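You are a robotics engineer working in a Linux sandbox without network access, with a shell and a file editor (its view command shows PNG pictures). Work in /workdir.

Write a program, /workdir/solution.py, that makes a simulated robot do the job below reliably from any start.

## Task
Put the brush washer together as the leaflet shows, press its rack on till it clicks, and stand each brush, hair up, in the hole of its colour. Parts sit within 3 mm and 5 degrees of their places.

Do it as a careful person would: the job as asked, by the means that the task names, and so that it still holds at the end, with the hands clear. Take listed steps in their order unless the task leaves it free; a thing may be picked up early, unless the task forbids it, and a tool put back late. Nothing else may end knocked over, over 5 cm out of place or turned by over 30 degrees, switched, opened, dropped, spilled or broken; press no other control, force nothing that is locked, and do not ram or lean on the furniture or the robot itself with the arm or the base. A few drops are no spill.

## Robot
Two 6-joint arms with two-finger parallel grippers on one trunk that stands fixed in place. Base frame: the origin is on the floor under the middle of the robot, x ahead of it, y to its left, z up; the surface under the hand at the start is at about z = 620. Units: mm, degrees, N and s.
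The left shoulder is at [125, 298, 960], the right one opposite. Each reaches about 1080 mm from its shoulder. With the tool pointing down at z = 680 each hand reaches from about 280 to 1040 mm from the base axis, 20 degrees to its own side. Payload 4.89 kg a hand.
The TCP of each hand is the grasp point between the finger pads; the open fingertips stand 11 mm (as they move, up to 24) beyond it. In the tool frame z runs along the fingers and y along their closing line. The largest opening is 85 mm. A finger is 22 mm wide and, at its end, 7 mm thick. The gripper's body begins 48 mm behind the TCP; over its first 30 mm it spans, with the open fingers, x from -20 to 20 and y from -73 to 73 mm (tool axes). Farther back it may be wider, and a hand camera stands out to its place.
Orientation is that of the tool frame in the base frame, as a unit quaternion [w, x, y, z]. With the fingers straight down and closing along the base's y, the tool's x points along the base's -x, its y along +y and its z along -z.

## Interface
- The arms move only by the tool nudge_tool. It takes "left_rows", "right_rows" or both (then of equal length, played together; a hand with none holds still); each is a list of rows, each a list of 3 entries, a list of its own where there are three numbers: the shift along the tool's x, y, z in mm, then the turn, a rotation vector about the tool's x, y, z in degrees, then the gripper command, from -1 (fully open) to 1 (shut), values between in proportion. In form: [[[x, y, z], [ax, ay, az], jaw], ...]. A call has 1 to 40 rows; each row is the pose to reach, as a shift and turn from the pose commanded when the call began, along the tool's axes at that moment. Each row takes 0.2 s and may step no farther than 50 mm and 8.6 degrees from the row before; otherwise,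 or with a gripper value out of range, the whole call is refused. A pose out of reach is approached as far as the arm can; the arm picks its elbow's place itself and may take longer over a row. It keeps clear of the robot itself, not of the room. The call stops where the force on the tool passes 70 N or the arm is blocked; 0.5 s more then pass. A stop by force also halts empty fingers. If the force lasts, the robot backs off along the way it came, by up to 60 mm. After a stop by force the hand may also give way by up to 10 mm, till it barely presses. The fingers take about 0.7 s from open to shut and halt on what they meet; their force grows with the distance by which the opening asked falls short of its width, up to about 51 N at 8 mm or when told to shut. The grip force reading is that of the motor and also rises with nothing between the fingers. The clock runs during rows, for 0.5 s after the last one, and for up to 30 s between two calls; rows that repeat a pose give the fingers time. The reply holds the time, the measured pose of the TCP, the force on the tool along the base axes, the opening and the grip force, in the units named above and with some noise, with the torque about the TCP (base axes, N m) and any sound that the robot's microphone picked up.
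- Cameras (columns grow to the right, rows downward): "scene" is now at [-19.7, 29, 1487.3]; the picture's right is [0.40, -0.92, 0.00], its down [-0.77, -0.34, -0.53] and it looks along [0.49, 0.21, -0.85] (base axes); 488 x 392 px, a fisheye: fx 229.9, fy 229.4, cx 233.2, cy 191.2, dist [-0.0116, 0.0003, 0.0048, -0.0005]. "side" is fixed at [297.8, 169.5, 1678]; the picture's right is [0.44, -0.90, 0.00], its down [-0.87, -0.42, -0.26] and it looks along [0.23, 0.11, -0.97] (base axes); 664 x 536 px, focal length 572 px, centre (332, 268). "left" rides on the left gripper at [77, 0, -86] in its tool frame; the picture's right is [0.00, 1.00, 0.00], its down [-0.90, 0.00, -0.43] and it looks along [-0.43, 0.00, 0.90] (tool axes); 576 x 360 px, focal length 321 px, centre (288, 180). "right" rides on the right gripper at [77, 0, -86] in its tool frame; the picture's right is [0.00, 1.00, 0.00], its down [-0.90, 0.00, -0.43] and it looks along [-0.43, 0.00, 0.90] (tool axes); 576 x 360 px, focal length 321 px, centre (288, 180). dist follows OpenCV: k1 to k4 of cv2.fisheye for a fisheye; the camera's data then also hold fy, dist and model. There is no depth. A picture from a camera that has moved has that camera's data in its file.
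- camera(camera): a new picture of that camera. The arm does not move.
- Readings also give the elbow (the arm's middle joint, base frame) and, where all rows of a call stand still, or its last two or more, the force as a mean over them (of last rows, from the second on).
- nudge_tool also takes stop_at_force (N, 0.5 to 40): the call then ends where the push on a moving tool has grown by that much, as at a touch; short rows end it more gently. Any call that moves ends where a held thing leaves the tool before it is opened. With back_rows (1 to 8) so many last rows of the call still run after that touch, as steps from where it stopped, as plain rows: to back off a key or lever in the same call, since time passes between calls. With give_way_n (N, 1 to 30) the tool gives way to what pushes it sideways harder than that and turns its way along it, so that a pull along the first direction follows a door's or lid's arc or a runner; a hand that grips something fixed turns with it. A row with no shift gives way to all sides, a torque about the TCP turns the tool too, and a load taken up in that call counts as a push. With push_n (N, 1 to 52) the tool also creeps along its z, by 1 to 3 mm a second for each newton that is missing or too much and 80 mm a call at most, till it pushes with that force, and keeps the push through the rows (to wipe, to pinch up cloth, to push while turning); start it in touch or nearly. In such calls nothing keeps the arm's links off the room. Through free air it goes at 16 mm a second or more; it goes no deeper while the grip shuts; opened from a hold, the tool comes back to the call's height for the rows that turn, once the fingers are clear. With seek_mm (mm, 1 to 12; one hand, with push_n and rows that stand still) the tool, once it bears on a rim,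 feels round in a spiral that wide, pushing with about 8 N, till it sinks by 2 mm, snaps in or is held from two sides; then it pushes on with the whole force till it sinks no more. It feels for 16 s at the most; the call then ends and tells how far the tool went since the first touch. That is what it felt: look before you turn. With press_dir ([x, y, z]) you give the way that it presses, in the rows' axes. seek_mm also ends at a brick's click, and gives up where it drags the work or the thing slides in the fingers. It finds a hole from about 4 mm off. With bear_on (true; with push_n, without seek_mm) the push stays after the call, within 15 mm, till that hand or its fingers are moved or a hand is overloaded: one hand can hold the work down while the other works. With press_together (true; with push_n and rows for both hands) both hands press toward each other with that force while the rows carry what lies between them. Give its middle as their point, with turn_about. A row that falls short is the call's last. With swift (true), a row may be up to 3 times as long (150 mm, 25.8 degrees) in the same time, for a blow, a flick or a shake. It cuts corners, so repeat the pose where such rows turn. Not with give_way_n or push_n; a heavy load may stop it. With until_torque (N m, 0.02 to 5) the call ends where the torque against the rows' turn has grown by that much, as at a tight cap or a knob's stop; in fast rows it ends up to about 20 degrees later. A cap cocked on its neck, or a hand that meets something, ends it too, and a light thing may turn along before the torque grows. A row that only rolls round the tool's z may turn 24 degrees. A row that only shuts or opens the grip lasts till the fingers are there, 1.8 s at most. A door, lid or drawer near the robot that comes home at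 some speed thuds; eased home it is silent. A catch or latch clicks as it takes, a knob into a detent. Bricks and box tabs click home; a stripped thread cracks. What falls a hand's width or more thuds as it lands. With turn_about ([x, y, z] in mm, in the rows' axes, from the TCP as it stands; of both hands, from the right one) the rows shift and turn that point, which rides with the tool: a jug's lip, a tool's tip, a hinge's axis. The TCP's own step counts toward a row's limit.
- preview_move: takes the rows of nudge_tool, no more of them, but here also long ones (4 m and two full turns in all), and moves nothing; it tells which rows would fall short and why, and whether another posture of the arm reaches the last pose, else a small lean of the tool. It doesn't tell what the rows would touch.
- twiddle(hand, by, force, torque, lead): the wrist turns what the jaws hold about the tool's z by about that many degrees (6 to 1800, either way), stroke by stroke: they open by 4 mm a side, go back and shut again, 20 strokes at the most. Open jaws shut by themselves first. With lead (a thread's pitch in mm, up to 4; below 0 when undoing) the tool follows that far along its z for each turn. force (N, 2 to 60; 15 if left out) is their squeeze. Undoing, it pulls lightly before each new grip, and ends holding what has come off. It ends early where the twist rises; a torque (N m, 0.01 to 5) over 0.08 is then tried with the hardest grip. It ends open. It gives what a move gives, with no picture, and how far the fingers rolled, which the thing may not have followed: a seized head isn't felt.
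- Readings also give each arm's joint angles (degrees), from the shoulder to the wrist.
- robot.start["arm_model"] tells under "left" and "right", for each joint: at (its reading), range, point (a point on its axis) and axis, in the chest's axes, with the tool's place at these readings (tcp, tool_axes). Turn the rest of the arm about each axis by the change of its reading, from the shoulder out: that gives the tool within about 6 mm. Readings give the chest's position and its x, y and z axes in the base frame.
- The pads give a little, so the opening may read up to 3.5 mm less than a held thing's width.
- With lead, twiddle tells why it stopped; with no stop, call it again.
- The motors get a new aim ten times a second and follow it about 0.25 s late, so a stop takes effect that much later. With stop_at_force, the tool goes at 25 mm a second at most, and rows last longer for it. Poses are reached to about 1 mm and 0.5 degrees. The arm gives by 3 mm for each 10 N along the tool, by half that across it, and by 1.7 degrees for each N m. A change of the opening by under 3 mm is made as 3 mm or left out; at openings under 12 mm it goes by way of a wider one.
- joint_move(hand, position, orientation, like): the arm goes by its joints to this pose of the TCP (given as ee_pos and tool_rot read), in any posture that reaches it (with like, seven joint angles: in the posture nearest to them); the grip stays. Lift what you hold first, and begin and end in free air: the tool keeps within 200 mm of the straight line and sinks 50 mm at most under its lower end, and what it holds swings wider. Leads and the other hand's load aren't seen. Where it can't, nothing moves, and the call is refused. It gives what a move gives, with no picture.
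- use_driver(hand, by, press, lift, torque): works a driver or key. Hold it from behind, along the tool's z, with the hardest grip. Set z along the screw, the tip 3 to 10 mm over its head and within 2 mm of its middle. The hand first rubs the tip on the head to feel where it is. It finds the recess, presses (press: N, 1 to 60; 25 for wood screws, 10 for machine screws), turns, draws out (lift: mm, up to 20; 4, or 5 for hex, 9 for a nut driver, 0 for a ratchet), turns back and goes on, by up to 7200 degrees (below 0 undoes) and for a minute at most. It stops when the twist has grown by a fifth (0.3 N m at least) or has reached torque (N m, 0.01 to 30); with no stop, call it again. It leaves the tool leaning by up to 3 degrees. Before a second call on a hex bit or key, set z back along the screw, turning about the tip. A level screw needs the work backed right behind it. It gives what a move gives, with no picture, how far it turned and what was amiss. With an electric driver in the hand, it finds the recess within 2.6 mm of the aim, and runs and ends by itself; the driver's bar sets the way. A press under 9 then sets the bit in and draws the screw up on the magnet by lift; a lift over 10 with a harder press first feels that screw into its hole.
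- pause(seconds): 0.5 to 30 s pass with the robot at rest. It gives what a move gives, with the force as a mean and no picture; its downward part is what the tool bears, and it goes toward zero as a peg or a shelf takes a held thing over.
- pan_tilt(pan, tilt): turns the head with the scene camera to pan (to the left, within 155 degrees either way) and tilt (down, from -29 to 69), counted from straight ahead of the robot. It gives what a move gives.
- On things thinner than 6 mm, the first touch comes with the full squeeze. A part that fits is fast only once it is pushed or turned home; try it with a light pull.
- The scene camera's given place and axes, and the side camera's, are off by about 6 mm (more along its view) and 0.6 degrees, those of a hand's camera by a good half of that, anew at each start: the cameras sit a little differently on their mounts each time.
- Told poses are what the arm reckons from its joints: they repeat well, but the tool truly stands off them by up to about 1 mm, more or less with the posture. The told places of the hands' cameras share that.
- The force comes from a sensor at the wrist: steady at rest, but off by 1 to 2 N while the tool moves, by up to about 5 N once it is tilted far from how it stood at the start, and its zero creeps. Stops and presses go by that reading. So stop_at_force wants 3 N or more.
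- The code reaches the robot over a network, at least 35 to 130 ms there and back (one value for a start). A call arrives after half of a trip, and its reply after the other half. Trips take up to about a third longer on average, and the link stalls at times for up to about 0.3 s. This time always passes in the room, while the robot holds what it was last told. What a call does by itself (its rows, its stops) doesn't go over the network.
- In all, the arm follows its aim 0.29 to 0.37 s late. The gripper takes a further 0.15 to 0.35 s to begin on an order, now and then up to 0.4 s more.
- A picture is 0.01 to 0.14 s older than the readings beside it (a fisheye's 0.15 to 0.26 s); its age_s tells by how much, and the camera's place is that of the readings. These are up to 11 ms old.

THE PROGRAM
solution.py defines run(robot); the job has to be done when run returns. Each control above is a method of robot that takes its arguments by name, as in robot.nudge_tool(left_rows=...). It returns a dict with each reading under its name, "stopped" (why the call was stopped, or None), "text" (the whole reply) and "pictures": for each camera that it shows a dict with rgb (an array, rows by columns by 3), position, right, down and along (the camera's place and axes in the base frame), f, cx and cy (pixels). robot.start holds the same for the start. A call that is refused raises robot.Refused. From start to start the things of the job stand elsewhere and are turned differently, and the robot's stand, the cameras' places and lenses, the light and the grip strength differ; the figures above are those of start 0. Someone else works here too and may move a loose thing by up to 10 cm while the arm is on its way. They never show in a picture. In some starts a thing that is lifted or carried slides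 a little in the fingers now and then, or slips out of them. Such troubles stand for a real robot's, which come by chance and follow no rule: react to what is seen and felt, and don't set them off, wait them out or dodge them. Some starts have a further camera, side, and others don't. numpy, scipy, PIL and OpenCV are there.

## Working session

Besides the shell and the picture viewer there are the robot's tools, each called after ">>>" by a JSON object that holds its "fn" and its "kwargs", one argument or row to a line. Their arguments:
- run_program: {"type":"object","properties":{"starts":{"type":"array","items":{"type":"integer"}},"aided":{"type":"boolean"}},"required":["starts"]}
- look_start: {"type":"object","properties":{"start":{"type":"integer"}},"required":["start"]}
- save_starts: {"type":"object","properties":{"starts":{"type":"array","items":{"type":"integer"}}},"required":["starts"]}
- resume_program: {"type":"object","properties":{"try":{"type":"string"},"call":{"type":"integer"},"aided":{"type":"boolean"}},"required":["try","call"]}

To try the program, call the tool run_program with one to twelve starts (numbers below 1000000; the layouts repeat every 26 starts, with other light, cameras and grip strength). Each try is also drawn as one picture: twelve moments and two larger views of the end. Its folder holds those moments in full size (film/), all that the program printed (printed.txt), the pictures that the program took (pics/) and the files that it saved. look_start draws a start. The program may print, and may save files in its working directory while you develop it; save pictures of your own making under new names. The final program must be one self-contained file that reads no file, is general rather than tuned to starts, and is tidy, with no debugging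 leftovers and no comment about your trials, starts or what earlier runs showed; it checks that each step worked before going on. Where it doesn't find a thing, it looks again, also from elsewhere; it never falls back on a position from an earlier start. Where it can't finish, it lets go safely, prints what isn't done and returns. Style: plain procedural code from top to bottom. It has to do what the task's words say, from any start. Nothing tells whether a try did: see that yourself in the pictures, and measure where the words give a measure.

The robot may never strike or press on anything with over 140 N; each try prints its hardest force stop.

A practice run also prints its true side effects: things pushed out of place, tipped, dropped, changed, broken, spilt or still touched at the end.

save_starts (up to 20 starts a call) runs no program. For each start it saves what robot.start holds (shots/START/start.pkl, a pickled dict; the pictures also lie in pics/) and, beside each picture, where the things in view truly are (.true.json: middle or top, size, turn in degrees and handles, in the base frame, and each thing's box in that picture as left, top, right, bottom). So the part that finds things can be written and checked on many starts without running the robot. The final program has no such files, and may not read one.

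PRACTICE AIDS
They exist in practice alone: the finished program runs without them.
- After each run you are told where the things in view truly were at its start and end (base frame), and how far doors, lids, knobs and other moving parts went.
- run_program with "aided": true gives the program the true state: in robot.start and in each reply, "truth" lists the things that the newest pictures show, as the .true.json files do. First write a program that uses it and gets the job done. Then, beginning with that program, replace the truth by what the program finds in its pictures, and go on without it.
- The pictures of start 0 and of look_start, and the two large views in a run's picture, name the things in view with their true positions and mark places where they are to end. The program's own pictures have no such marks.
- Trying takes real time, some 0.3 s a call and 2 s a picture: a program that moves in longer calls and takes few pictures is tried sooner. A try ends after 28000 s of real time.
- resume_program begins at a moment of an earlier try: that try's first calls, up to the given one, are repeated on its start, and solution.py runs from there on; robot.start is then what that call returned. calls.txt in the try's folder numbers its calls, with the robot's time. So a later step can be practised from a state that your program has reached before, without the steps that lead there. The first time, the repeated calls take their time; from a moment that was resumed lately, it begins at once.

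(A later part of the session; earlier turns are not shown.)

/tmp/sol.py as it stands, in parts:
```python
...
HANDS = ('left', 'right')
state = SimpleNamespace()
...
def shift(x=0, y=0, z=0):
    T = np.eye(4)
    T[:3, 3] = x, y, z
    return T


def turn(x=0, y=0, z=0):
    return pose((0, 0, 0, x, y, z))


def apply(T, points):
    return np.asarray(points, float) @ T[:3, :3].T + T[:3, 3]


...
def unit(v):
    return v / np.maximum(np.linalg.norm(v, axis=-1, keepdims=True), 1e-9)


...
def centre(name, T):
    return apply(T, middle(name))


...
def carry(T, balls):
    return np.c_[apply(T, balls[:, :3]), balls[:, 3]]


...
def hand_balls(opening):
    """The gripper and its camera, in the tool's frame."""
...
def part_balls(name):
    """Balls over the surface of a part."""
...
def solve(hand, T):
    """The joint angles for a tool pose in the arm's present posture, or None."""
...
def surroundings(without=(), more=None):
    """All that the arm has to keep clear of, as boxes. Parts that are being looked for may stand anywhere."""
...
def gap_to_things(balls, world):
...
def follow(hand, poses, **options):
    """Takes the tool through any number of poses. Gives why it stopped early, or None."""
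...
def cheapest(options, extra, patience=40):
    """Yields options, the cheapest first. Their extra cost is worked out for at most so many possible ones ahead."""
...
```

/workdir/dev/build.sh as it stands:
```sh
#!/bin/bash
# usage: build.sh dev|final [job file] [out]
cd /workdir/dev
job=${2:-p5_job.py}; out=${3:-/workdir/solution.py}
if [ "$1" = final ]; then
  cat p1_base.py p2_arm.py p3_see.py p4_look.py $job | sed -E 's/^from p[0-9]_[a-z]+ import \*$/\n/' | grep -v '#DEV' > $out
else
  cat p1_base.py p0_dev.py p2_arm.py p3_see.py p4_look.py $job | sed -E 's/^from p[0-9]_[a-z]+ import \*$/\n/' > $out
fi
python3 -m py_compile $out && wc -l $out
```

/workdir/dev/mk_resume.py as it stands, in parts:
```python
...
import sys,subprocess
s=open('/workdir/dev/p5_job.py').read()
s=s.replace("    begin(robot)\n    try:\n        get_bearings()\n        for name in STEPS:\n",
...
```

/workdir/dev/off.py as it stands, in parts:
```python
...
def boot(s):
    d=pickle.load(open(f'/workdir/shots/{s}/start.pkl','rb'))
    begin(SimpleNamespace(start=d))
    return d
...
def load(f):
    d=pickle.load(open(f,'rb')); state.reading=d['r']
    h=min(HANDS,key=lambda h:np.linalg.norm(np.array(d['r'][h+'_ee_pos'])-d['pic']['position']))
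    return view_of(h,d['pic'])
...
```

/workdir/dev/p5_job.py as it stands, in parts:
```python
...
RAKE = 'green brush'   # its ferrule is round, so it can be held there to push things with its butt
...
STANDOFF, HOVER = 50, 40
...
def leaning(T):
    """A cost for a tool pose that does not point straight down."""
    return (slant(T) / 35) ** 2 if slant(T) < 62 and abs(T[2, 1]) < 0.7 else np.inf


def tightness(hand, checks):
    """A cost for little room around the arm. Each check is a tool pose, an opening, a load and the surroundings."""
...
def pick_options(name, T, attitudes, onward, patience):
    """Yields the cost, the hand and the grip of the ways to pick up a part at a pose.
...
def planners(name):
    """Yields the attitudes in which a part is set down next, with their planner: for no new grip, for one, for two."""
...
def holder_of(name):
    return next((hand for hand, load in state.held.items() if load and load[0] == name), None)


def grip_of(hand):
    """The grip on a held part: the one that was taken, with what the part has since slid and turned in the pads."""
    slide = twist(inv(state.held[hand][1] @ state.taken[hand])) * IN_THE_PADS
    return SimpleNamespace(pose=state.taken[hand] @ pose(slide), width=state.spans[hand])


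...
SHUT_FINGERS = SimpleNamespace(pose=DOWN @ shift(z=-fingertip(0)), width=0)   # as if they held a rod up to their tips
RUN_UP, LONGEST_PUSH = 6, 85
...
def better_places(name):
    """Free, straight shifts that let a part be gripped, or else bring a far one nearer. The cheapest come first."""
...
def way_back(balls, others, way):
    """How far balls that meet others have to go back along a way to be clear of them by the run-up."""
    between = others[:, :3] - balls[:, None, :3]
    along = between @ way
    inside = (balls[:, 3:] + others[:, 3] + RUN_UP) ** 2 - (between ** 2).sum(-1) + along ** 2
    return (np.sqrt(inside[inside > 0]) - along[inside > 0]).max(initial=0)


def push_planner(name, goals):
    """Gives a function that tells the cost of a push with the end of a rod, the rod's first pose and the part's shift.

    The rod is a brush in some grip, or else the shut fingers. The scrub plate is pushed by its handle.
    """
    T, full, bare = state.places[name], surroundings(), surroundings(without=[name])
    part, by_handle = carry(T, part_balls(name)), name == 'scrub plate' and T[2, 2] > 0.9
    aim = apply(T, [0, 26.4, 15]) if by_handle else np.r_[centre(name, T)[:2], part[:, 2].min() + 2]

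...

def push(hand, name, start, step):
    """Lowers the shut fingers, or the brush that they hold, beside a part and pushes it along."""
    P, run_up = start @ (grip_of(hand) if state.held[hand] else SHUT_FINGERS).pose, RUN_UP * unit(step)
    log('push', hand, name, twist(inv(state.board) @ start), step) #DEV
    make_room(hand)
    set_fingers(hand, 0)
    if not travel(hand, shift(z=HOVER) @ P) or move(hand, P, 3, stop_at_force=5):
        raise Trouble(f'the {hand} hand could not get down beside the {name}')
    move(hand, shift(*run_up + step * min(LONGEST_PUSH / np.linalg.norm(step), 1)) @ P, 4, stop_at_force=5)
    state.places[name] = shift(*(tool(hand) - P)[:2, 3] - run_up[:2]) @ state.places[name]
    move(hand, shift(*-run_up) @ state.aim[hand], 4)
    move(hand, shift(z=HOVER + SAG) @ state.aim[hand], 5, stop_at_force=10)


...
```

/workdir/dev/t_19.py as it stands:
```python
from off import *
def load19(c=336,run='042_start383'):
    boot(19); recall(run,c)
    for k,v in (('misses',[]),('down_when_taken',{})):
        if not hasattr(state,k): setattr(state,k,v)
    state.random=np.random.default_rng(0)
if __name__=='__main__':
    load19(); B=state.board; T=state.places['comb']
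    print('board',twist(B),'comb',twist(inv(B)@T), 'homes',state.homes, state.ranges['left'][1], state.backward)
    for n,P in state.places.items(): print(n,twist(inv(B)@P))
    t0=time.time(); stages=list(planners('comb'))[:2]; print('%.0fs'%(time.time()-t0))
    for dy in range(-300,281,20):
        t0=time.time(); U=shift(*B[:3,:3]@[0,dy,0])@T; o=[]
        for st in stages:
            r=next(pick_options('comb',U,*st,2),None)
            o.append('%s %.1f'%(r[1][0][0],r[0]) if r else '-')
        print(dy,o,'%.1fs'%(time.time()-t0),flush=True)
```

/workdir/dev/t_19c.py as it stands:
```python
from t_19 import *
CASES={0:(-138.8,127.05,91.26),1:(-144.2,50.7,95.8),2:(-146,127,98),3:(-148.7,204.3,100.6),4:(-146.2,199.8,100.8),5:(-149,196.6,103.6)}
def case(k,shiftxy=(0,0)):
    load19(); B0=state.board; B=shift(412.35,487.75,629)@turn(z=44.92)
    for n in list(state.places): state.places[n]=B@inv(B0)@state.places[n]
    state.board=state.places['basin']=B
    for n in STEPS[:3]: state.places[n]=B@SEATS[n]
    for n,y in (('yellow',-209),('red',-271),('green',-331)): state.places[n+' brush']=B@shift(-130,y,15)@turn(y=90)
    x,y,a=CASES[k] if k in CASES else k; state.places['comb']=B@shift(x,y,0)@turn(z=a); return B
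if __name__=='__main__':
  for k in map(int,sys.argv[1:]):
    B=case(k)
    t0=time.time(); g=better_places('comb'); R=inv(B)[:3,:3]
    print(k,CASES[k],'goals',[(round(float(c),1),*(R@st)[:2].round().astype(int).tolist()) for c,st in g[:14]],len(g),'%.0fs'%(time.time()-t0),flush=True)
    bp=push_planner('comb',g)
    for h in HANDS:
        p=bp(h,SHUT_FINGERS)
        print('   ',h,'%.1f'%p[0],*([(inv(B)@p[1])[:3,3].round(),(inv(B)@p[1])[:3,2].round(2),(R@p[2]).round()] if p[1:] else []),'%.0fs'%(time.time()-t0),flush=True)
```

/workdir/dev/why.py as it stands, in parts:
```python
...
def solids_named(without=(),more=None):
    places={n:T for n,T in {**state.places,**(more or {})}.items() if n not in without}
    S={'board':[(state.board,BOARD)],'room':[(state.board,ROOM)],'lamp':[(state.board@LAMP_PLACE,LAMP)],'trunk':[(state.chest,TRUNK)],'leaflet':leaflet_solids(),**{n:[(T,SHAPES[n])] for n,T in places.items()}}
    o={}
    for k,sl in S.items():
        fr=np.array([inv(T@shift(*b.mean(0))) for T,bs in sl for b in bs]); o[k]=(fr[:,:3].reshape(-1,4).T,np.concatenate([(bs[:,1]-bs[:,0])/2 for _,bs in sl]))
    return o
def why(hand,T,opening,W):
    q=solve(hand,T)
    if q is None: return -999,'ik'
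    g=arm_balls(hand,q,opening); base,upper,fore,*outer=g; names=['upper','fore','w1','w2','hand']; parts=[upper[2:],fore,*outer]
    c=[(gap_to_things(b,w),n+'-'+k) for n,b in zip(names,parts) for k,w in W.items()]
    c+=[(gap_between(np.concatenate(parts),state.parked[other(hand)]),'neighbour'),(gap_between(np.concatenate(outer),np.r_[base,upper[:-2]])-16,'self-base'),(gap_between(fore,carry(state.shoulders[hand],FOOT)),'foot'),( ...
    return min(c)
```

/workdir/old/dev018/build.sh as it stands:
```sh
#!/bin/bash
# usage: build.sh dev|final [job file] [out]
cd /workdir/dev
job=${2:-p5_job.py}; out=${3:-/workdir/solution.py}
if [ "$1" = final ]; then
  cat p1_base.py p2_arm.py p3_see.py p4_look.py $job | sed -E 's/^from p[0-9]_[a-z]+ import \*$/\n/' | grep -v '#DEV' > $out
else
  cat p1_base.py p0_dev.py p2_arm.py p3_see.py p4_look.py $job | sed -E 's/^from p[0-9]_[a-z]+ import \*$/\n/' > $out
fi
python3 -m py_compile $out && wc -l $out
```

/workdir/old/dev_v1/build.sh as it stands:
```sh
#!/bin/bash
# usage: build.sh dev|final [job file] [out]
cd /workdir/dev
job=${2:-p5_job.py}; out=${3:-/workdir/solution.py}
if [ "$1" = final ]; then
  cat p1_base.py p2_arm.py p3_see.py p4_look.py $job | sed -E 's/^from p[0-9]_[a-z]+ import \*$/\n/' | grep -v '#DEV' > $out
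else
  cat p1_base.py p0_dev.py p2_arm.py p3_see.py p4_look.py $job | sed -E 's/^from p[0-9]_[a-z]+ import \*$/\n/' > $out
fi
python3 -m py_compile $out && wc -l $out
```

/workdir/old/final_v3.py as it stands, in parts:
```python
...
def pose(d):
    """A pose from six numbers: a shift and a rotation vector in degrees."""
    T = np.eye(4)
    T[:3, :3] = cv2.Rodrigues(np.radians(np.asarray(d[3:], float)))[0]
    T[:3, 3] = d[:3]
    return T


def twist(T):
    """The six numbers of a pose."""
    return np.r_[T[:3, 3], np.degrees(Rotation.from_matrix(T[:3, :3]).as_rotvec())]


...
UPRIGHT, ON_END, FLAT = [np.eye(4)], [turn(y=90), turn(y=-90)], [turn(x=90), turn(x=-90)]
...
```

```bash
cd /workdir && for r in $(ls runs | grep -E "_start[0-9]+$"); do n=${r##*start}; if { [ $((n%26)) = 8 ] || [ $((n%26)) = 14 ]; } && [ -f runs/$r/log.txt ] && [ ${r%%_*} -ge 26 ]; then echo "== $r $((n%26)) pkls $(ls runs/$r/*.pkl 2>/dev/null | wc -l)"; grep -aE "push (left|right)|pick scrub|inspect scrub plate [23]|TROUBLE" runs/$r/log.txt | cut -c1-170 | head -16; fi; done; for r in $(ls runs | grep -E "^0(3[4-9]|4|5).*_start[0-9]+$"); do n=${r##*start}; if { [ $((n%26)) = 8 ] || [ $((n%26)) = 14 ]; }; then echo $r $((n%26)); fi; done
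```

```text
== 026_start196 14 pkls 151
 345.5 c138 inspect scrub plate 2 0.98 [  66.58  414.27    0.36   -0.09   -0.3  -126.17]
 345.5 c138 bare push left inf [15.4, 15.4, 15.6, 15.7, 15.8, 16.0, 16.1, 16.1, 16.2, 16.4, 16.4, 17.0]
 435.8 c156 push right scrub plate [114.58 418.15  18.02  78.84  24.93 -45.43] [-85.     0.13   0.  ]
 479.3 c169 inspect scrub plate 2 0.87 [ -12.03  422.25   -0.13   -0.1    -0.35 -126.09]
 479.3 c169 push right scrub plate [ 28.18 460.88  16.97  64.72  33.76 -30.14] [-82.14 -21.87   0.  ]
 548.7 c181 inspect scrub plate 2 0.89 [ -86.82  409.17    0.09   -0.07   -0.17 -135.03]
 548.7 c181 push right scrub plate [-74.97 444.73  17.14  44.22  40.58  -4.45] [-24.79 -24.71   0.  ]
 619.7 c194 inspect scrub plate 2 0.89 [-104.35  391.19    0.5    -0.38   -0.42 -145.81]
 677.0 c213 inspect scrub plate 2 0.94 [-104.34  391.21    0.22   -0.14   -0.35 -145.86]
 677.0 c213 pick scrub plate right 6.68 [  -4.15   26.4    81.08   -0.   -153.     -0.  ] 24
 761.9 c241 inspect scrub plate 2 0.90 [ -23.4   349.98    0.17   -0.09   -0.33 -150.09]
 761.9 c241 pick scrub plate right 14.04 [  14.81   26.4    69.81 -166.3    -0.     68.88] 24
 773.4 c245 TROUBLE the scrub plate was no longer where it had been
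 799.9 c253 inspect scrub plate 2 0.94 [  27.13  367.45    0.55   -0.21   -0.11 -149.29]
 799.9 c253 pick scrub plate right 16.60 [  23.65   26.4    53.09 -166.3    -0.     68.88] 24
 857.0 c278 inspect scrub plate 2 0.93 [-75.64 375.13   0.02  -0.1    0.19 179.85]
== 027_start216 8 pkls 120
 355.5 c139 inspect scrub plate 2 0.85 [  70.62  422.53   -0.98   -0.48   -0.63 -147.52]
 355.5 c139 bare push left inf [8.1, 15.3, 15.5, 15.7, 15.7, 15.7, 15.8, 15.8, 15.9, 16.1, 16.4, 16.9]
 454.9 c156 push right scrub plate [114.64 419.8   16.75  78.88  24.85 -45.53] [-85.    -0.04   0.  ]
 497.9 c169 inspect scrub plate 2 0.85 [  -2.51  433.13   -0.91   -0.1    -0.5  -155.44]
 497.9 c169 push right scrub plate [ 30.05 464.04  16.24  64.76  33.69 -30.24] [-82.09 -22.04   0.  ]
 608.0 c187 inspect scrub plate 2 0.72 [ -70.56  421.66   -1.03   -0.05   -0.4  -170.95]
 634.0 c190 inspect scrub plate 3 0.76 [ -70.59  421.63   -1.01   -0.13   -0.41 -170.92]
 724.1 c208 inspect scrub plate 2 0.85 [ -70.42  422.02   -0.7    -0.03   -0.22 -171.07]
 724.1 c208 pick scrub plate right 19.67 [  0.    46.81  69.86 100.84 100.84 -41.77] 46
 775.5 c233 inspect scrub plate 2 0.87 [  0.41 350.45  -0.98   0.07   0.33 149.93]
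 775.5 c233 pick scrub plate right 4.42 [  0.    29.97  62.01 112.24 112.24 -26.95] 46
== 027_start222 14 pkls 126
 337.1 c138 inspect scrub plate 2 0.98 [  69.14  414.13    0.37   -0.09   -0.59 -126.2 ]
 337.1 c138 bare push left inf [8.7, 9.2, 9.4, 19.7, 44.4, 44.7, 45.6, 46.0, 46.2, 46.8, 47.1, 47.6]
 437.7 c155 push right scrub plate [116.71 417.38  17.55  71.14  22.25 -47.58] [-85.    -0.39   0.  ]
 478.3 c168 inspect scrub plate 2 0.89 [  -6.04  423.85   -0.2    -0.11   -0.55 -125.01]
 478.3 c168 push right scrub plate [ 34.61 462.95  16.96  64.85  33.57 -30.44] [-82.   -22.38   0.  ]
 547.5 c181 inspect scrub plate 2 0.92 [ -78.66  412.66   -0.12   -0.05   -0.53 -133.03]
 547.5 c181 push right scrub plate [-27.06 441.55  13.24  62.01  51.79 -85.35] [-60.    -0.28   0.  ]
 619.9 c194 inspect scrub plate 2 0.93 [-132.06  419.21   -0.03    0.13   -0.08 -137.6 ]
 677.3 c212 inspect scrub plate 2 0.96 [-131.59  419.08    0.14   -0.12   -0.45 -137.55]
 677.3 c212 bare push right 6.35 [3.9, 6.5, 6.7, 6.9, 7.4, 7.4, 7.6, 7.6, 7.6, 7.8, 7.9, 8.1]
 677.3 c212 push right scrub plate [-78.85 419.52  23.67  44.58  13.94 -52.31] [-19.34   5.09   0.  ]
 756.4 c227 inspect scrub plate 2 0.94 [-149.52  423.75   -0.12   -0.17   -0.4  -137.78]
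 756.4 c227 pick scrub plate right 7.45 [  -4.15   26.4    81.08 -175.03   -0.     42.02] 24
1100.2 c348 TROUBLE the rack slipped out of the fingers
== 042_start372 8 pkls 130
 359.0 c138 inspect scrub plate 2 0.90 [  70.87  423.72   -0.61   -0.19   -0.38 -147.69]
 359.0 c138 bare push left inf [8.3, 8.5, 8.7, 9.2, 9.3, 9.5, 10.0, 10.6, 12.8, 13.2, 14.9, 15.6]
 445.7 c154 push right scrub plate [114.78 420.88  17.07  78.88  24.84 -45.54] [-85.    -0.06   0.  ]
 515.5 c167 inspect scrub plate 2 0.86 [  -3.67  433.74   -0.48   -0.29   -0.49 -155.59]
 515.5 c167 push right scrub plate [ 28.95 464.65  16.66  64.77  33.69 -30.25] [-82.09 -22.06   0.  ]
 602.7 c180 inspect scrub plate 2 0.73 [ -71.47  422.57   -1.24   -0.04   -0.34 -171.92]
 622.4 c183 inspect scrub plate 3 0.73 [ -71.48  422.32   -0.82   -0.07   -0.38 -171.96]
 716.6 c201 inspect scrub plate 2 0.87 [ -71.86  422.69   -0.47   -0.15   -0.27 -171.96]
 716.6 c201 pick scrub plate right 14.04 [   0.     40.8    79.4   100.84 -100.84   41.77] 46
 814.9 c228 inspect scrub plate 2 0.96 [-29.91 184.32  12.44  11.78  -1.38  18.9 ]
 814.9 c228 pick scrub plate right 1.75 [  -0.     26.4    52.87 -127.28 -127.28   -0.  ] 46
== 045_start398 8 pkls 130
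 352.6 c138 inspect scrub plate 2 0.91 [  72.07  422.85    0.17   -0.41   -0.55 -147.68]
 352.6 c138 bare push left inf [8.1, 9.1, 9.1, 9.2, 9.2, 9.5, 9.9, 10.5, 12.7, 13.0, 14.6, 14.7]
 444.4 c155 push right scrub plate [116.08 420.06  17.89  78.91  24.79 -45.6 ] [-85.    -0.17   0.  ]
 511.4 c168 inspect scrub plate 2 0.89 [  -2.26  433.41   -0.27   -0.09   -0.5  -155.19]
 511.4 c168 push right scrub plate [ 30.47 464.38  16.89  64.79  33.65 -30.31] [-82.06 -22.16   0.  ]
 601.4 c181 inspect scrub plate 2 0.50 [-60.7  435.66  47.12 -58.82 131.75 -62.04]
 661.9 c191 inspect scrub plate 2 0.77 [ -71.09  422.18    0.11   -0.04   -0.5  -170.79]
 680.5 c195 inspect scrub plate 3 0.74 [ -71.14  422.04    0.36   -0.05   -0.51 -170.86]
 773.8 c213 inspect scrub plate 2 0.95 [ -71.15  422.35    0.17    0.09   -0.25 -170.91]
 773.8 c213 pick scrub plate right 14.61 [  0.    40.05  74.91  94.83  94.83 -48.32] 46
 855.7 c239 inspect scrub plate 2 0.99 [-70.33 199.31   9.68   9.63  10.22  92.11]
 855.7 c239 pick scrub plate right 1.86 [  -0.     26.4    52.87 -127.28 -127.28   -0.  ] 46
034_start320 8
042_start372 8
045_start398 8
046_start424 8
046_start430 14
```

```bash
cd /workdir/dev && cat > t_19e.py <<'E'
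from t_19c import *
from why import why, solids_named
for k in (0,(-137,127,90.5),(-140,129,89),(-135,125,92)):
    B=case(k); o=[]
    for L in (85,100,110,120,130,140):
        st=B[:3,:3]@[0,L,0]; p=push_planner('comb',[(0,st)])('right',SHUT_FINGERS)
        o+=[L,'%.1f'%p[0]]
        if p[1:] and L==100: P=p[1]@SHUT_FINGERS.pose; W=solids_named(['comb']); w=[why('right',shift(*B[:3,:3]@[0,d,0])@P,0,W) for d in (0,60,90,106,120,140)]
    print(k,*o,[(round(float(a),1),b) for a,b in w],flush=True)
B=case(0); stages=list(planners('comb'))[:2]
for x,a in ((-137,90.5),(-139,91.5),(-141,93),(-144,96)):
    o=[]
    for y in (200,212,222,232,247):
        U=B@shift(x,y,0)@turn(z=a); o.append((y,*['%.1f'%next(pick_options('comb',U,*st,2),[np.inf])[0] for st in stages]))
    print(x,a,o,flush=True)
E
timeout 570 python3 t_19e.py
```

```text
0 85 2.3 100 2.3 110 inf 120 inf 130 inf 140 inf [(2.0, 'hand-board'), (2.0, 'hand-board'), (2.0, 'hand-board'), (2.0, 'hand-board'), (-5.3, 'neighbour'), (-18.5, 'neighbour')]
(-137, 127, 90.5) 85 2.3 100 2.3 110 4.4 120 inf 130 inf 140 inf [(2.0, 'hand-board'), (2.0, 'hand-board'), (2.0, 'hand-board'), (2.0, 'hand-board'), (-2.0, 'hand-trunk'), (-16.1, 'hand-trunk')]
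(-140, 129, 89) 85 2.3 100 2.3 110 inf 120 inf 130 inf 140 inf [(2.0, 'hand-board'), (2.0, 'hand-board'), (2.0, 'hand-board'), (2.0, 'hand-board'), (-7.0, 'neighbour'), (-19.9, 'neighbour')]
(-135, 125, 92) 85 2.3 100 2.3 110 2.3 120 inf 130 inf 140 inf [(2.0, 'hand-board'), (2.0, 'hand-board'), (2.0, 'hand-board'), (2.0, 'hand-board'), (0.6, 'hand-trunk'), (-13.5, 'hand-trunk')]
-137 90.5 [(200, 'inf', '20.2'), (212, '13.5', '19.4'), (222, '13.5', '19.4'), (232, '13.6', '18.8'), (247, '13.3', '18.2')]
-139 91.5 [(200, 'inf', '20.2'), (212, '11.2', '16.7'), (222, '13.5', '19.4'), (232, '13.6', '18.8'), (247, '13.8', '18.7')]
-141 93 [(200, 'inf', '20.2'), (212, 'inf', '20.2'), (222, '13.5', '19.4'), (232, '12.7', '18.6'), (247, '13.5', '18.8')]
-144 96 [(200, 'inf', 'inf'), (212, 'inf', '20.2'), (222, 'inf', '20.2'), (232, '13.5', '19.4'), (247, '13.6', '18.8')]
```

```bash
cd /workdir/dev && cp ../old/dev_v3/p5_job.py p5_job.py && python3 - <<'E'
s=open('p5_job.py').read()
a=s.index("def push_planner(name, goals):"); b=s.index("def push(hand, name, start, step):")
s=s[:a]+'''def first_stretch(step):
    return step * min(LONGEST_PUSH / np.linalg.norm(step), 1)


def push_planner(name, goals):
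    """Gives a function that tells the cost of a push with the end of a rod, the rod's first pose and the part's shift.

    The rod is a brush in some grip, or else the shut fingers. The scrub plate is pushed by its handle. A long way is
    gone stretch by stretch, and it costs more the less of it the hand could follow.
    """
    T, full, bare = state.places[name], surroundings(), surroundings(without=[name])
    part, by_handle = carry(T, part_balls(name)), name == 'scrub plate' and T[2, 2] > 0.9
    aim = apply(T, [0, 26.4, 15]) if by_handle else np.r_[centre(name, T)[:2], part[:, 2].min() + 2]

    def best_push(hand, grip, rake=None):
        rod = part_balls(rake) if rake else carry(grip.pose, hand_balls(0)[hand_balls(0)[:, 2] > 0])
        options = []
        for heading, lean, roll in itertools.product(range(0, 360, 10), (0, 15, 30, 45, 60, 72, 80), range(0, 360, 45)):
            R = turn(z=heading) @ turn(y=lean) @ turn(z=roll)
            R = shift(*aim - [0, 0, (apply(R, rod[:, :3])[:, 2] - rod[:, 3]).min()]) @ R
            for beyond in (50, 40, 30, 20) if by_handle else [0]:
                U = shift(*-beyond * R[:2, 2]) @ R
                if leaning(U @ grip.pose) < np.inf and solve(hand, U @ grip.pose) is not None:
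                    options += [(cost + leaning(U @ grip.pose) - beyond / 10, (U, step)) for cost, step in goals[:12]
                                if abs(unit(step) @ R[:3, 2]) < (0.2 if by_handle else 0.55)]

        def first_pose(U, step):
            return shift(*-unit(step) * way_back(carry(U, rod), part, unit(step))) @ U

        def room_at(stations):
            if any(gap_to_things(carry(U, rod), world) < 0.5 for U, world in stations):
                return np.inf
            return tightness(hand, [(U @ grip.pose, grip.width, None, world) for U, world in stations])

        def extra(option):
            def along(distance):
                return shift(*distance * unit(option[1])) @ start, bare

            start, (stretch, whole) = first_pose(*option), np.minimum(np.linalg.norm(option[1]), [LONGEST_PUSH, np.inf])
            cost = room_at([(shift(z=up) @ start, full) for up in (0, HOVER)]
                           + [along((RUN_UP + stretch) * k / 5) for k in range(5, 0, -1)])
            later = np.arange(whole, stretch, -20) if cost < np.inf else []
            return cost + 2.5 * sum(room_at([along(RUN_UP + distance)]) == np.inf for distance in later)

        cost, option = next(cheapest(sorted(options, key=lambda entry: entry[0])[:4000], extra, 10), (np.inf, None))
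        return (cost, first_pose(*option), first_stretch(option[1])) if option else [cost]

    return best_push


'''+s[b:]
open('p5_job.py','w').write(s)
E
cat > t_19d.py <<'E'
from t_19c import *
for k in map(int,sys.argv[1:]):
    B=case(k); f=f'/tmp/goals{k}.pkl'
    if not os.path.exists(f): pickle.dump(better_places('comb'),open(f,'wb'))
    g=pickle.load(open(f,'rb')); R=inv(B)[:3,:3]
    print(k,CASES[k])
    for gs in [g]+[[x] for x in g[:7]]:
        bp=push_planner('comb',gs); o=[]
        for h in HANDS:
            p=bp(h,SHUT_FINGERS); o+=[h[0],'%.1f'%p[0],*([(inv(B)@p[1])[:3,2].round(2),(R@p[2])[:2].round()] if p[1:] else [])]
        print('  ',len(gs),'%.1f'%gs[0][0],(R@gs[0][1])[:2].round(),*o,flush=True)
E
(timeout 570 python3 t_19d.py 0 1 > /tmp/a1.txt 2>&1 &  sleep 3; timeout 570 python3 t_19d.py 3 5 > /tmp/a2.txt 2>&1; wait); cat /tmp/a1.txt /tmp/a2.txt
```

```text
0 (-138.8, 127.05, 91.26)
   23 7.2 [  -0. -245.] l 23.0 [0.5  0.5  0.71] [ -0. -85.] r 14.4 [-0.13 -0.48  0.87] [-0. 85.]
   1 7.2 [  -0. -245.] l 31.6 [0.5  0.5  0.71] [ -0. -85.] r inf
   1 8.6 [  -0. -180.] l 23.0 [0.5  0.5  0.71] [ -0. -85.] r inf
   1 11.7 [  -0. -220.] l 31.1 [0.5  0.5  0.71] [ -0. -85.] r inf
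   1 12.1 [ -0. 100.] l inf r 14.4 [-0.13 -0.48  0.87] [-0. 85.]
   1 12.5 [ -0. 180.] l inf r 24.9 [-0.13 -0.48  0.87] [ 0. 85.]
   1 13.1 [ -0. 140.] l inf r 20.5 [-0.13 -0.48  0.87] [-0. 85.]
   1 13.7 [  0. 260.] l inf r 36.0 [-0.13 -0.48  0.87] [ 0. 85.]
1 (-144.2, 50.7, 95.8)
   25 6.4 [  -0. -170.] l 25.4 [-0.04 -0.5   0.87] [ 0. 85.] r 17.6 [-0.35 -0.35  0.87] [-25. -25.]
   1 6.4 [  -0. -170.] l inf r inf
   1 7.0 [  -0. -140.] l inf r inf
   1 8.6 [  -0. -100.] l inf r inf
   1 13.2 [-25. -43.] l inf r inf
   1 13.9 [-25. -25.] l inf r 17.6 [-0.35 -0.35  0.87] [-25. -25.]
   1 14.4 [-24.  -6.] l inf r inf
   1 15.1 [-25.   0.] l inf r inf
3 (-148.7, 204.3, 100.6)
   8 8.7 [  0. 220.] l 26.1 [0.58 0.41 0.71] [ -0. -85.] r inf
   1 8.7 [  0. 220.] l inf r inf
   1 10.2 [  -0. -260.] l 26.1 [0.58 0.41 0.71] [ -0. -85.] r inf
   1 14.4 [ -0. 100.] l inf r inf
   1 14.6 [ -0. 140.] l inf r inf
   1 14.9 [ -0. 255.] l inf r inf
   1 14.9 [ -0. 180.] l inf r inf
   1 28.8 [-19.   5.] l 35.2 [0.61 0.61 0.5 ] [-19.   5.] r inf
5 (-149, 196.6, 103.6)
   6 9.3 [  -0. -260.] l 14.3 [0.58 0.41 0.71] [ 13. -22.] r 17.6 [ 0.13 -0.48  0.87] [-0. 35.]
   1 9.3 [  -0. -260.] l 27.7 [0.58 0.41 0.71] [ -0. -85.] r inf
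   1 11.3 [ 13. -22.] l 14.3 [0.58 0.41 0.71] [ 13. -22.] r inf
   1 15.3 [-0. 35.] l inf r 17.6 [ 0.13 -0.48  0.87] [-0. 35.]
   1 22.5 [-19.  -5.] l inf r inf
   1 24.6 [ -9. -34.] l 27.8 [0.5  0.04 0.87] [ -9. -34.] r inf
   1 25.7 [-21.  77.] l inf r inf
```

```bash
cd /workdir/dev && python3 - <<'E'
s=open('p5_job.py').read()
a=s.index("        def extra(option):\n            def along"); b=s.index("        cost, option = next(cheapest(sorted(options, key=lambda entry: entry[0])[:4000]")
s=s[:a]+'''        def extra(option):
            start, way = first_pose(*option), unit(option[1])
            stretch, whole = RUN_UP + np.linalg.norm([first_stretch(option[1]), option[1]], axis=1)
            stations = [(shift(z=up) @ start, full) for up in (0, HOVER)]
            cost = room_at(stations + [(shift(*way * stretch * k / 5) @ start, bare) for k in range(5, 0, -1)])
            later = [(shift(*way * distance) @ start, bare) for distance in np.arange(whole, stretch, -20)]
            return cost if cost == np.inf else cost + 2.5 * sum(room_at([station]) == np.inf for station in later)

'''+s[b:]
open('p5_job.py','w').write(s)
E
cat > t_cmp.py <<'E'
from off import *
src=open('/workdir/old/final_v3.py').read(); a=src.index('def push_planner'); b=src.index('def push(hand')
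exec(src[a:b].replace('def push_planner','def old_planner'),vars(sol))
def show_plan(p):
    R=inv(state.board); return '%.1f'%p[0]+(' rod %s z %s step %s'%((R@p[1])[:3,3].round(),(R@p[1])[:3,2].round(2),(R[:3,:3]@p[2])[:2].round()) if p[1:] else '')
for arg in sys.argv[1:]:
    run,c,name=arg.split(':'); name={'s':'scrub plate','c':'comb'}[name]
    boot(19); cam,pic,keep=pickle.load(open(f'/workdir/runs/{run}/c{int(c):03d}.pkl','rb')); vars(state).update(keep); state.random=np.random.default_rng(0)
    t0=time.time(); f=f'/tmp/goals_{run}_{c}.pkl'
    if not os.path.exists(f): pickle.dump(better_places(name),open(f,'wb'))
    g=pickle.load(open(f,'rb')); R=inv(state.board)[:3,:3]
    print(arg,twist(inv(state.board)@state.places[name]).round(),[(round(float(c),1),*(R@st)[:2].round().astype(int).tolist()) for c,st in g[:12]],'%.0fs'%(time.time()-t0),flush=True)
    for label,pl in (('old',sol.old_planner),('new',push_planner)):
        bp=pl(name,g); hand=holder_of(RAKE); t0=time.time()
        if hand: print('  ',label,'held',show_plan(bp(hand,grip_of(hand),RAKE)),flush=True); continue
        print('  ',label,'bare',[show_plan(bp(h,SHUT_FINGERS)) for h in HANDS],flush=True)
        r=next(pick_options(RAKE,state.places[RAKE],ON_END[:1],lambda hand,grip: bp(hand,grip,RAKE) if grip.pose[2,3]>141 else [np.inf],6),None)
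        print('  ',label,'rake',r and ('%.1f'%r[0],r[1][0],twist(r[1][1].pose),show_plan(bp(*r[1],RAKE))),'%.0fs'%(time.time()-t0),flush=True)
E
for r in 045_start398 027_start222 045_start407; do ls ../runs/$r/*.pkl | awk -F/ '{print $4}' | tr -d 'c.pkl' | awk '$1>130 && $1<255' | tr '\n' ' '; echo; done
(python3 t_cmp.py 045_start398:138:s 045_start398:168:s 045_start407:197:c > /tmp/a1.txt 2>&1 &  sleep 3; python3 t_cmp.py 027_start222:138:s 027_start222:168:s 027_start222:181:s 027_start222:212:s > /tmp/a2.txt 2>&1; wait); cat /tmp/a1.txt /tmp/a2.txt
```

```text
135 138 142 146 150 165 168 178 181 184 187 191 195 199 210 213 217 226 236 239 243 252 254 
135 138 142 146 150 165 168 178 181 190 194 198 208 212 223 227 232 242 244 245 249 250 
131 135 136 145 146 151 154 159 168 170 171 175 176 185 186 193 197 201 205 211 227 231 236 247 252 
045_start398:138:s [  72.  423.    0.   -0.   -0. -148.] [(8.1, -117, -68), (8.7, -81, -81), (8.7, -145, -39), (9.2, -135, -36), (9.4, -71, -71), (9.5, -220, 0), (9.7, -180, 0), (10.5, -87, -50), (12.5, -97, -26), (12.8, -140, 0), (14.5, -35, -61), (14.6, -19, -72)] 115s
   old bare ['inf', 'inf']
   old rake ('21.1', 'right', array([-14.15,   0.  , 162.28,   0.  , 126.  ,   0.  ]), '8.8 rod [119. 428.  17.] z [-0.17 -0.94  0.31] step [-85.   0.]') 14s
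   new bare ['inf', 'inf']
   new rake ('21.1', 'right', array([-14.15,   0.  , 162.28,   0.  , 126.  ,   0.  ]), '8.8 rod [119. 428.  17.] z [-0.17 -0.94  0.31] step [-85.   0.]') 14s
045_start398:168:s [  -2.  433.   -0.   -0.   -1. -155.] [(5.8, -121, -70), (7.5, -135, -36), (7.5, -26, -97), (7.8, -87, -50), (8.5, -40, -69), (8.5, -53, -53), (8.7, 0, -95), (8.8, -97, -26), (10.7, -30, -52), (11.0, -42, -42), (11.5, -16, -58), (11.7, 22, -82)] 101s
   old held 4.5 rod [ 30. 464.  17.] z [ 0.16 -0.94  0.31] step [-82. -22.]
   new held 4.5 rod [ 30. 464.  17.] z [ 0.16 -0.94  0.31] step [-82. -22.]
045_start407:197:c [-71. 144.   1.   0.  -1. 179.] [(5.0, 97, 26), (5.1, 111, 30), (5.2, 140, 0), (5.3, -6, 24), (5.6, 180, 0), (5.8, 200, 0), (6.2, 100, 0), (6.3, 106, -28), (6.4, -12, 22), (7.0, 30, 18), (7.0, -43, 25), (7.0, 21, 21)] 143s
   old bare ['inf', 'inf']
   old rake ('16.5', 'left', array([-13.49,   0.  , 152.  , 127.28,   0.  , 127.28]), '6.3 rod [-66. 127.   3.] z [ 0.98 -0.09  0.17] step [-6. 24.]') 9s
   new bare ['inf', 'inf']
   new rake ('16.5', 'left', array([-13.49,   0.  , 152.  , 127.28,   0.  , 127.28]), '6.3 rod [-66. 127.   3.] z [ 0.98 -0.09  0.17] step [-6. 24.]') 9s
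027_start222:138:s [  69.  414.    0.   -0.   -1. -126.] [(8.7, -135, -36), (8.7, -108, -63), (9.1, -140, -38), (9.4, -220, 0), (9.8, -87, -50), (10.4, -180, 0), (11.1, -140, 0), (11.5, -97, -26), (12.2, -35, -61), (12.6, -53, -53), (14.5, -100, 0), (14.6, -30, -52)] 103s
   old bare ['inf', 'inf']
   old rake ('21.0', 'right', array([-15.58,   0.  , 159.94,   0.  , 117.  ,   0.  ]), '9.6 rod [117. 418.  18.] z [-0.18 -0.97  0.17] step [-85.   0.]') 12s
   new bare ['inf', 'inf']
   new rake ('21.0', 'right', array([-15.58,   0.  , 159.94,   0.  , 117.  ,   0.  ]), '9.6 rod [117. 418.  18.] z [-0.18 -0.97  0.17] step [-85.   0.]') 12s
027_start222:168:s [  -6.  424.   -0.   -0.   -1. -125.] [(8.5, -74, -43), (9.0, -97, -26), (9.3, -38, -65), (9.4, -53, -53), (9.4, -140, 0), (9.4, -21, -77), (9.8, -135, -36), (10.6, -30, -52), (10.6, -42, -42), (10.7, -16, -58), (10.7, -52, -30), (11.1, -100, 0)] 101s
   old held 5.8 rod [ 34. 463.  17.] z [ 0.16 -0.94  0.31] step [-82. -22.]
   new held 5.8 rod [ 34. 463.  17.] z [ 0.16 -0.94  0.31] step [-82. -22.]
027_start222:181:s [ -78.  413.   -0.   -0.   -1. -133.] [(7.5, 9, -34), (7.6, 0, -25), (7.6, -30, -18), (7.6, -21, -21), (7.7, -10, -17), (7.9, -60, 0), (7.9, -14, -14), (7.9, 10, -39), (8.0, -13, -22), (8.0, -34, -9), (8.0, 0, -20), (8.0, -19, -5)] 96s
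   old held 3.3 rod [-19. 435.  15.] z [-0.93 -0.33  0.17] step [  9. -34.]
   new held 3.3 rod [-19. 435.  15.] z [-0.93 -0.33  0.17] step [  9. -34.]
027_start222:212:s [-132.  419.    0.   -0.   -1. -138.] [(4.0, -21, -77), (6.2, -14, -14), (6.4, 0, -60), (6.7, 0, -20), (6.8, -17, -10), (6.8, 18, -30), (7.4, 5, -19), (7.4, 10, -17), (7.6, 25, -25), (7.6, 14, -14), (7.6, 28, -28), (7.8, -19, 5)] 89s
   old bare ['inf', '6.4 rod [-79. 419.  24.] z [-0.13 -0.7   0.71] step [-19.   5.]']
   old rake ('10.9', 'right', array([-13.33,   0.  , 154.11,   0.  ,  99.  ,   0.  ]), '0.8 rod [-58. 419.  18.] z [-0.97  0.18  0.17] step [-21. -77.]') 5s
   new bare ['inf', '6.4 rod [-79. 419.  24.] z [-0.13 -0.7   0.71] step [-19.   5.]']
   new rake ('10.9', 'right', array([-13.33,   0.  , 154.11,   0.  ,  99.  ,   0.  ]), '0.8 rod [-58. 419.  18.] z [-0.97  0.18  0.17] step [-21. -77.]') 5s
```

```bash
cd /workdir && dev/build.sh final && awk 'length>120' solution.py | wc -l; grep -nE "DEV|log\(|pickle|open\(" solution.py | grep -v is_open | head; diff old/final_v3.py solution.py; python3 -m pyflakes solution.py 2>/dev/null | head; cp solution.py old/final_v4.py; rm -rf old/dev_v4; mkdir old/dev_v4; cp dev/p*.py old/dev_v4/; rm -rf /tmp/off; df -h /workdir | tail -1
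```

```text
2041 /workdir/solution.py
0
639:    common = np.log(cv2.GaussianBlur(state.hue_counts[camera], (0, 0), 3) + 1)
661:    logs = np.log(cv2.GaussianBlur(rgb, (0, 0), 0.6) + 8)
797:    return x[np.argmax(np.log(total) @ weights - 0.5 * (((x - mean) / spread) ** 2).sum(1))]
1662a1663,1666
> def first_stretch(step):
>     return step * min(LONGEST_PUSH / np.linalg.norm(step), 1)
> 
> 
1666c1670,1671
<     The rod is a brush in some grip, or else the shut fingers. The scrub plate is pushed by its handle.
---
>     The rod is a brush in some grip, or else the shut fingers. The scrub plate is pushed by its handle. A long way is
>     gone stretch by stretch, and it costs more the less of it the hand could follow.
1669d1673
<     goals = [(cost, step * min(LONGEST_PUSH / np.linalg.norm(step), 1)) for cost, step in goals[:12]]
1682c1686
<                     options += [(cost + leaning(U @ grip.pose) - beyond / 10, (U, step)) for cost, step in goals
---
>                     options += [(cost + leaning(U @ grip.pose) - beyond / 10, (U, step)) for cost, step in goals[:12]
1688,1691c1692
<         def extra(option):
<             start, way = first_pose(*option), option[1] + RUN_UP * unit(option[1])
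<             stations = [(shift(z=up) @ start, full) for up in (0, HOVER)]
<             stations += [(shift(*way * k / 5) @ start, bare) for k in range(5, 0, -1)]
---
>         def room_at(stations):
1695a1697,1704
>         def extra(option):
>             start, way = first_pose(*option), unit(option[1])
>             stretch, whole = RUN_UP + np.linalg.norm([first_stretch(option[1]), option[1]], axis=1)
>             stations = [(shift(z=up) @ start, full) for up in (0, HOVER)]
>             cost = room_at(stations + [(shift(*way * stretch * k / 5) @ start, bare) for k in range(5, 0, -1)])
>             later = [(shift(*way * distance) @ start, bare) for distance in np.arange(whole, stretch, -20)]
>             return cost if cost == np.inf else cost + 2.5 * sum(room_at([station]) == np.inf for station in later)
> 
1697c1706
<         return (cost, first_pose(*option), option[1]) if option else [cost]
---
>         return (cost, first_pose(*option), first_stretch(option[1])) if option else [cost]
/dev/vda        252G   15G   67G  19% /
```

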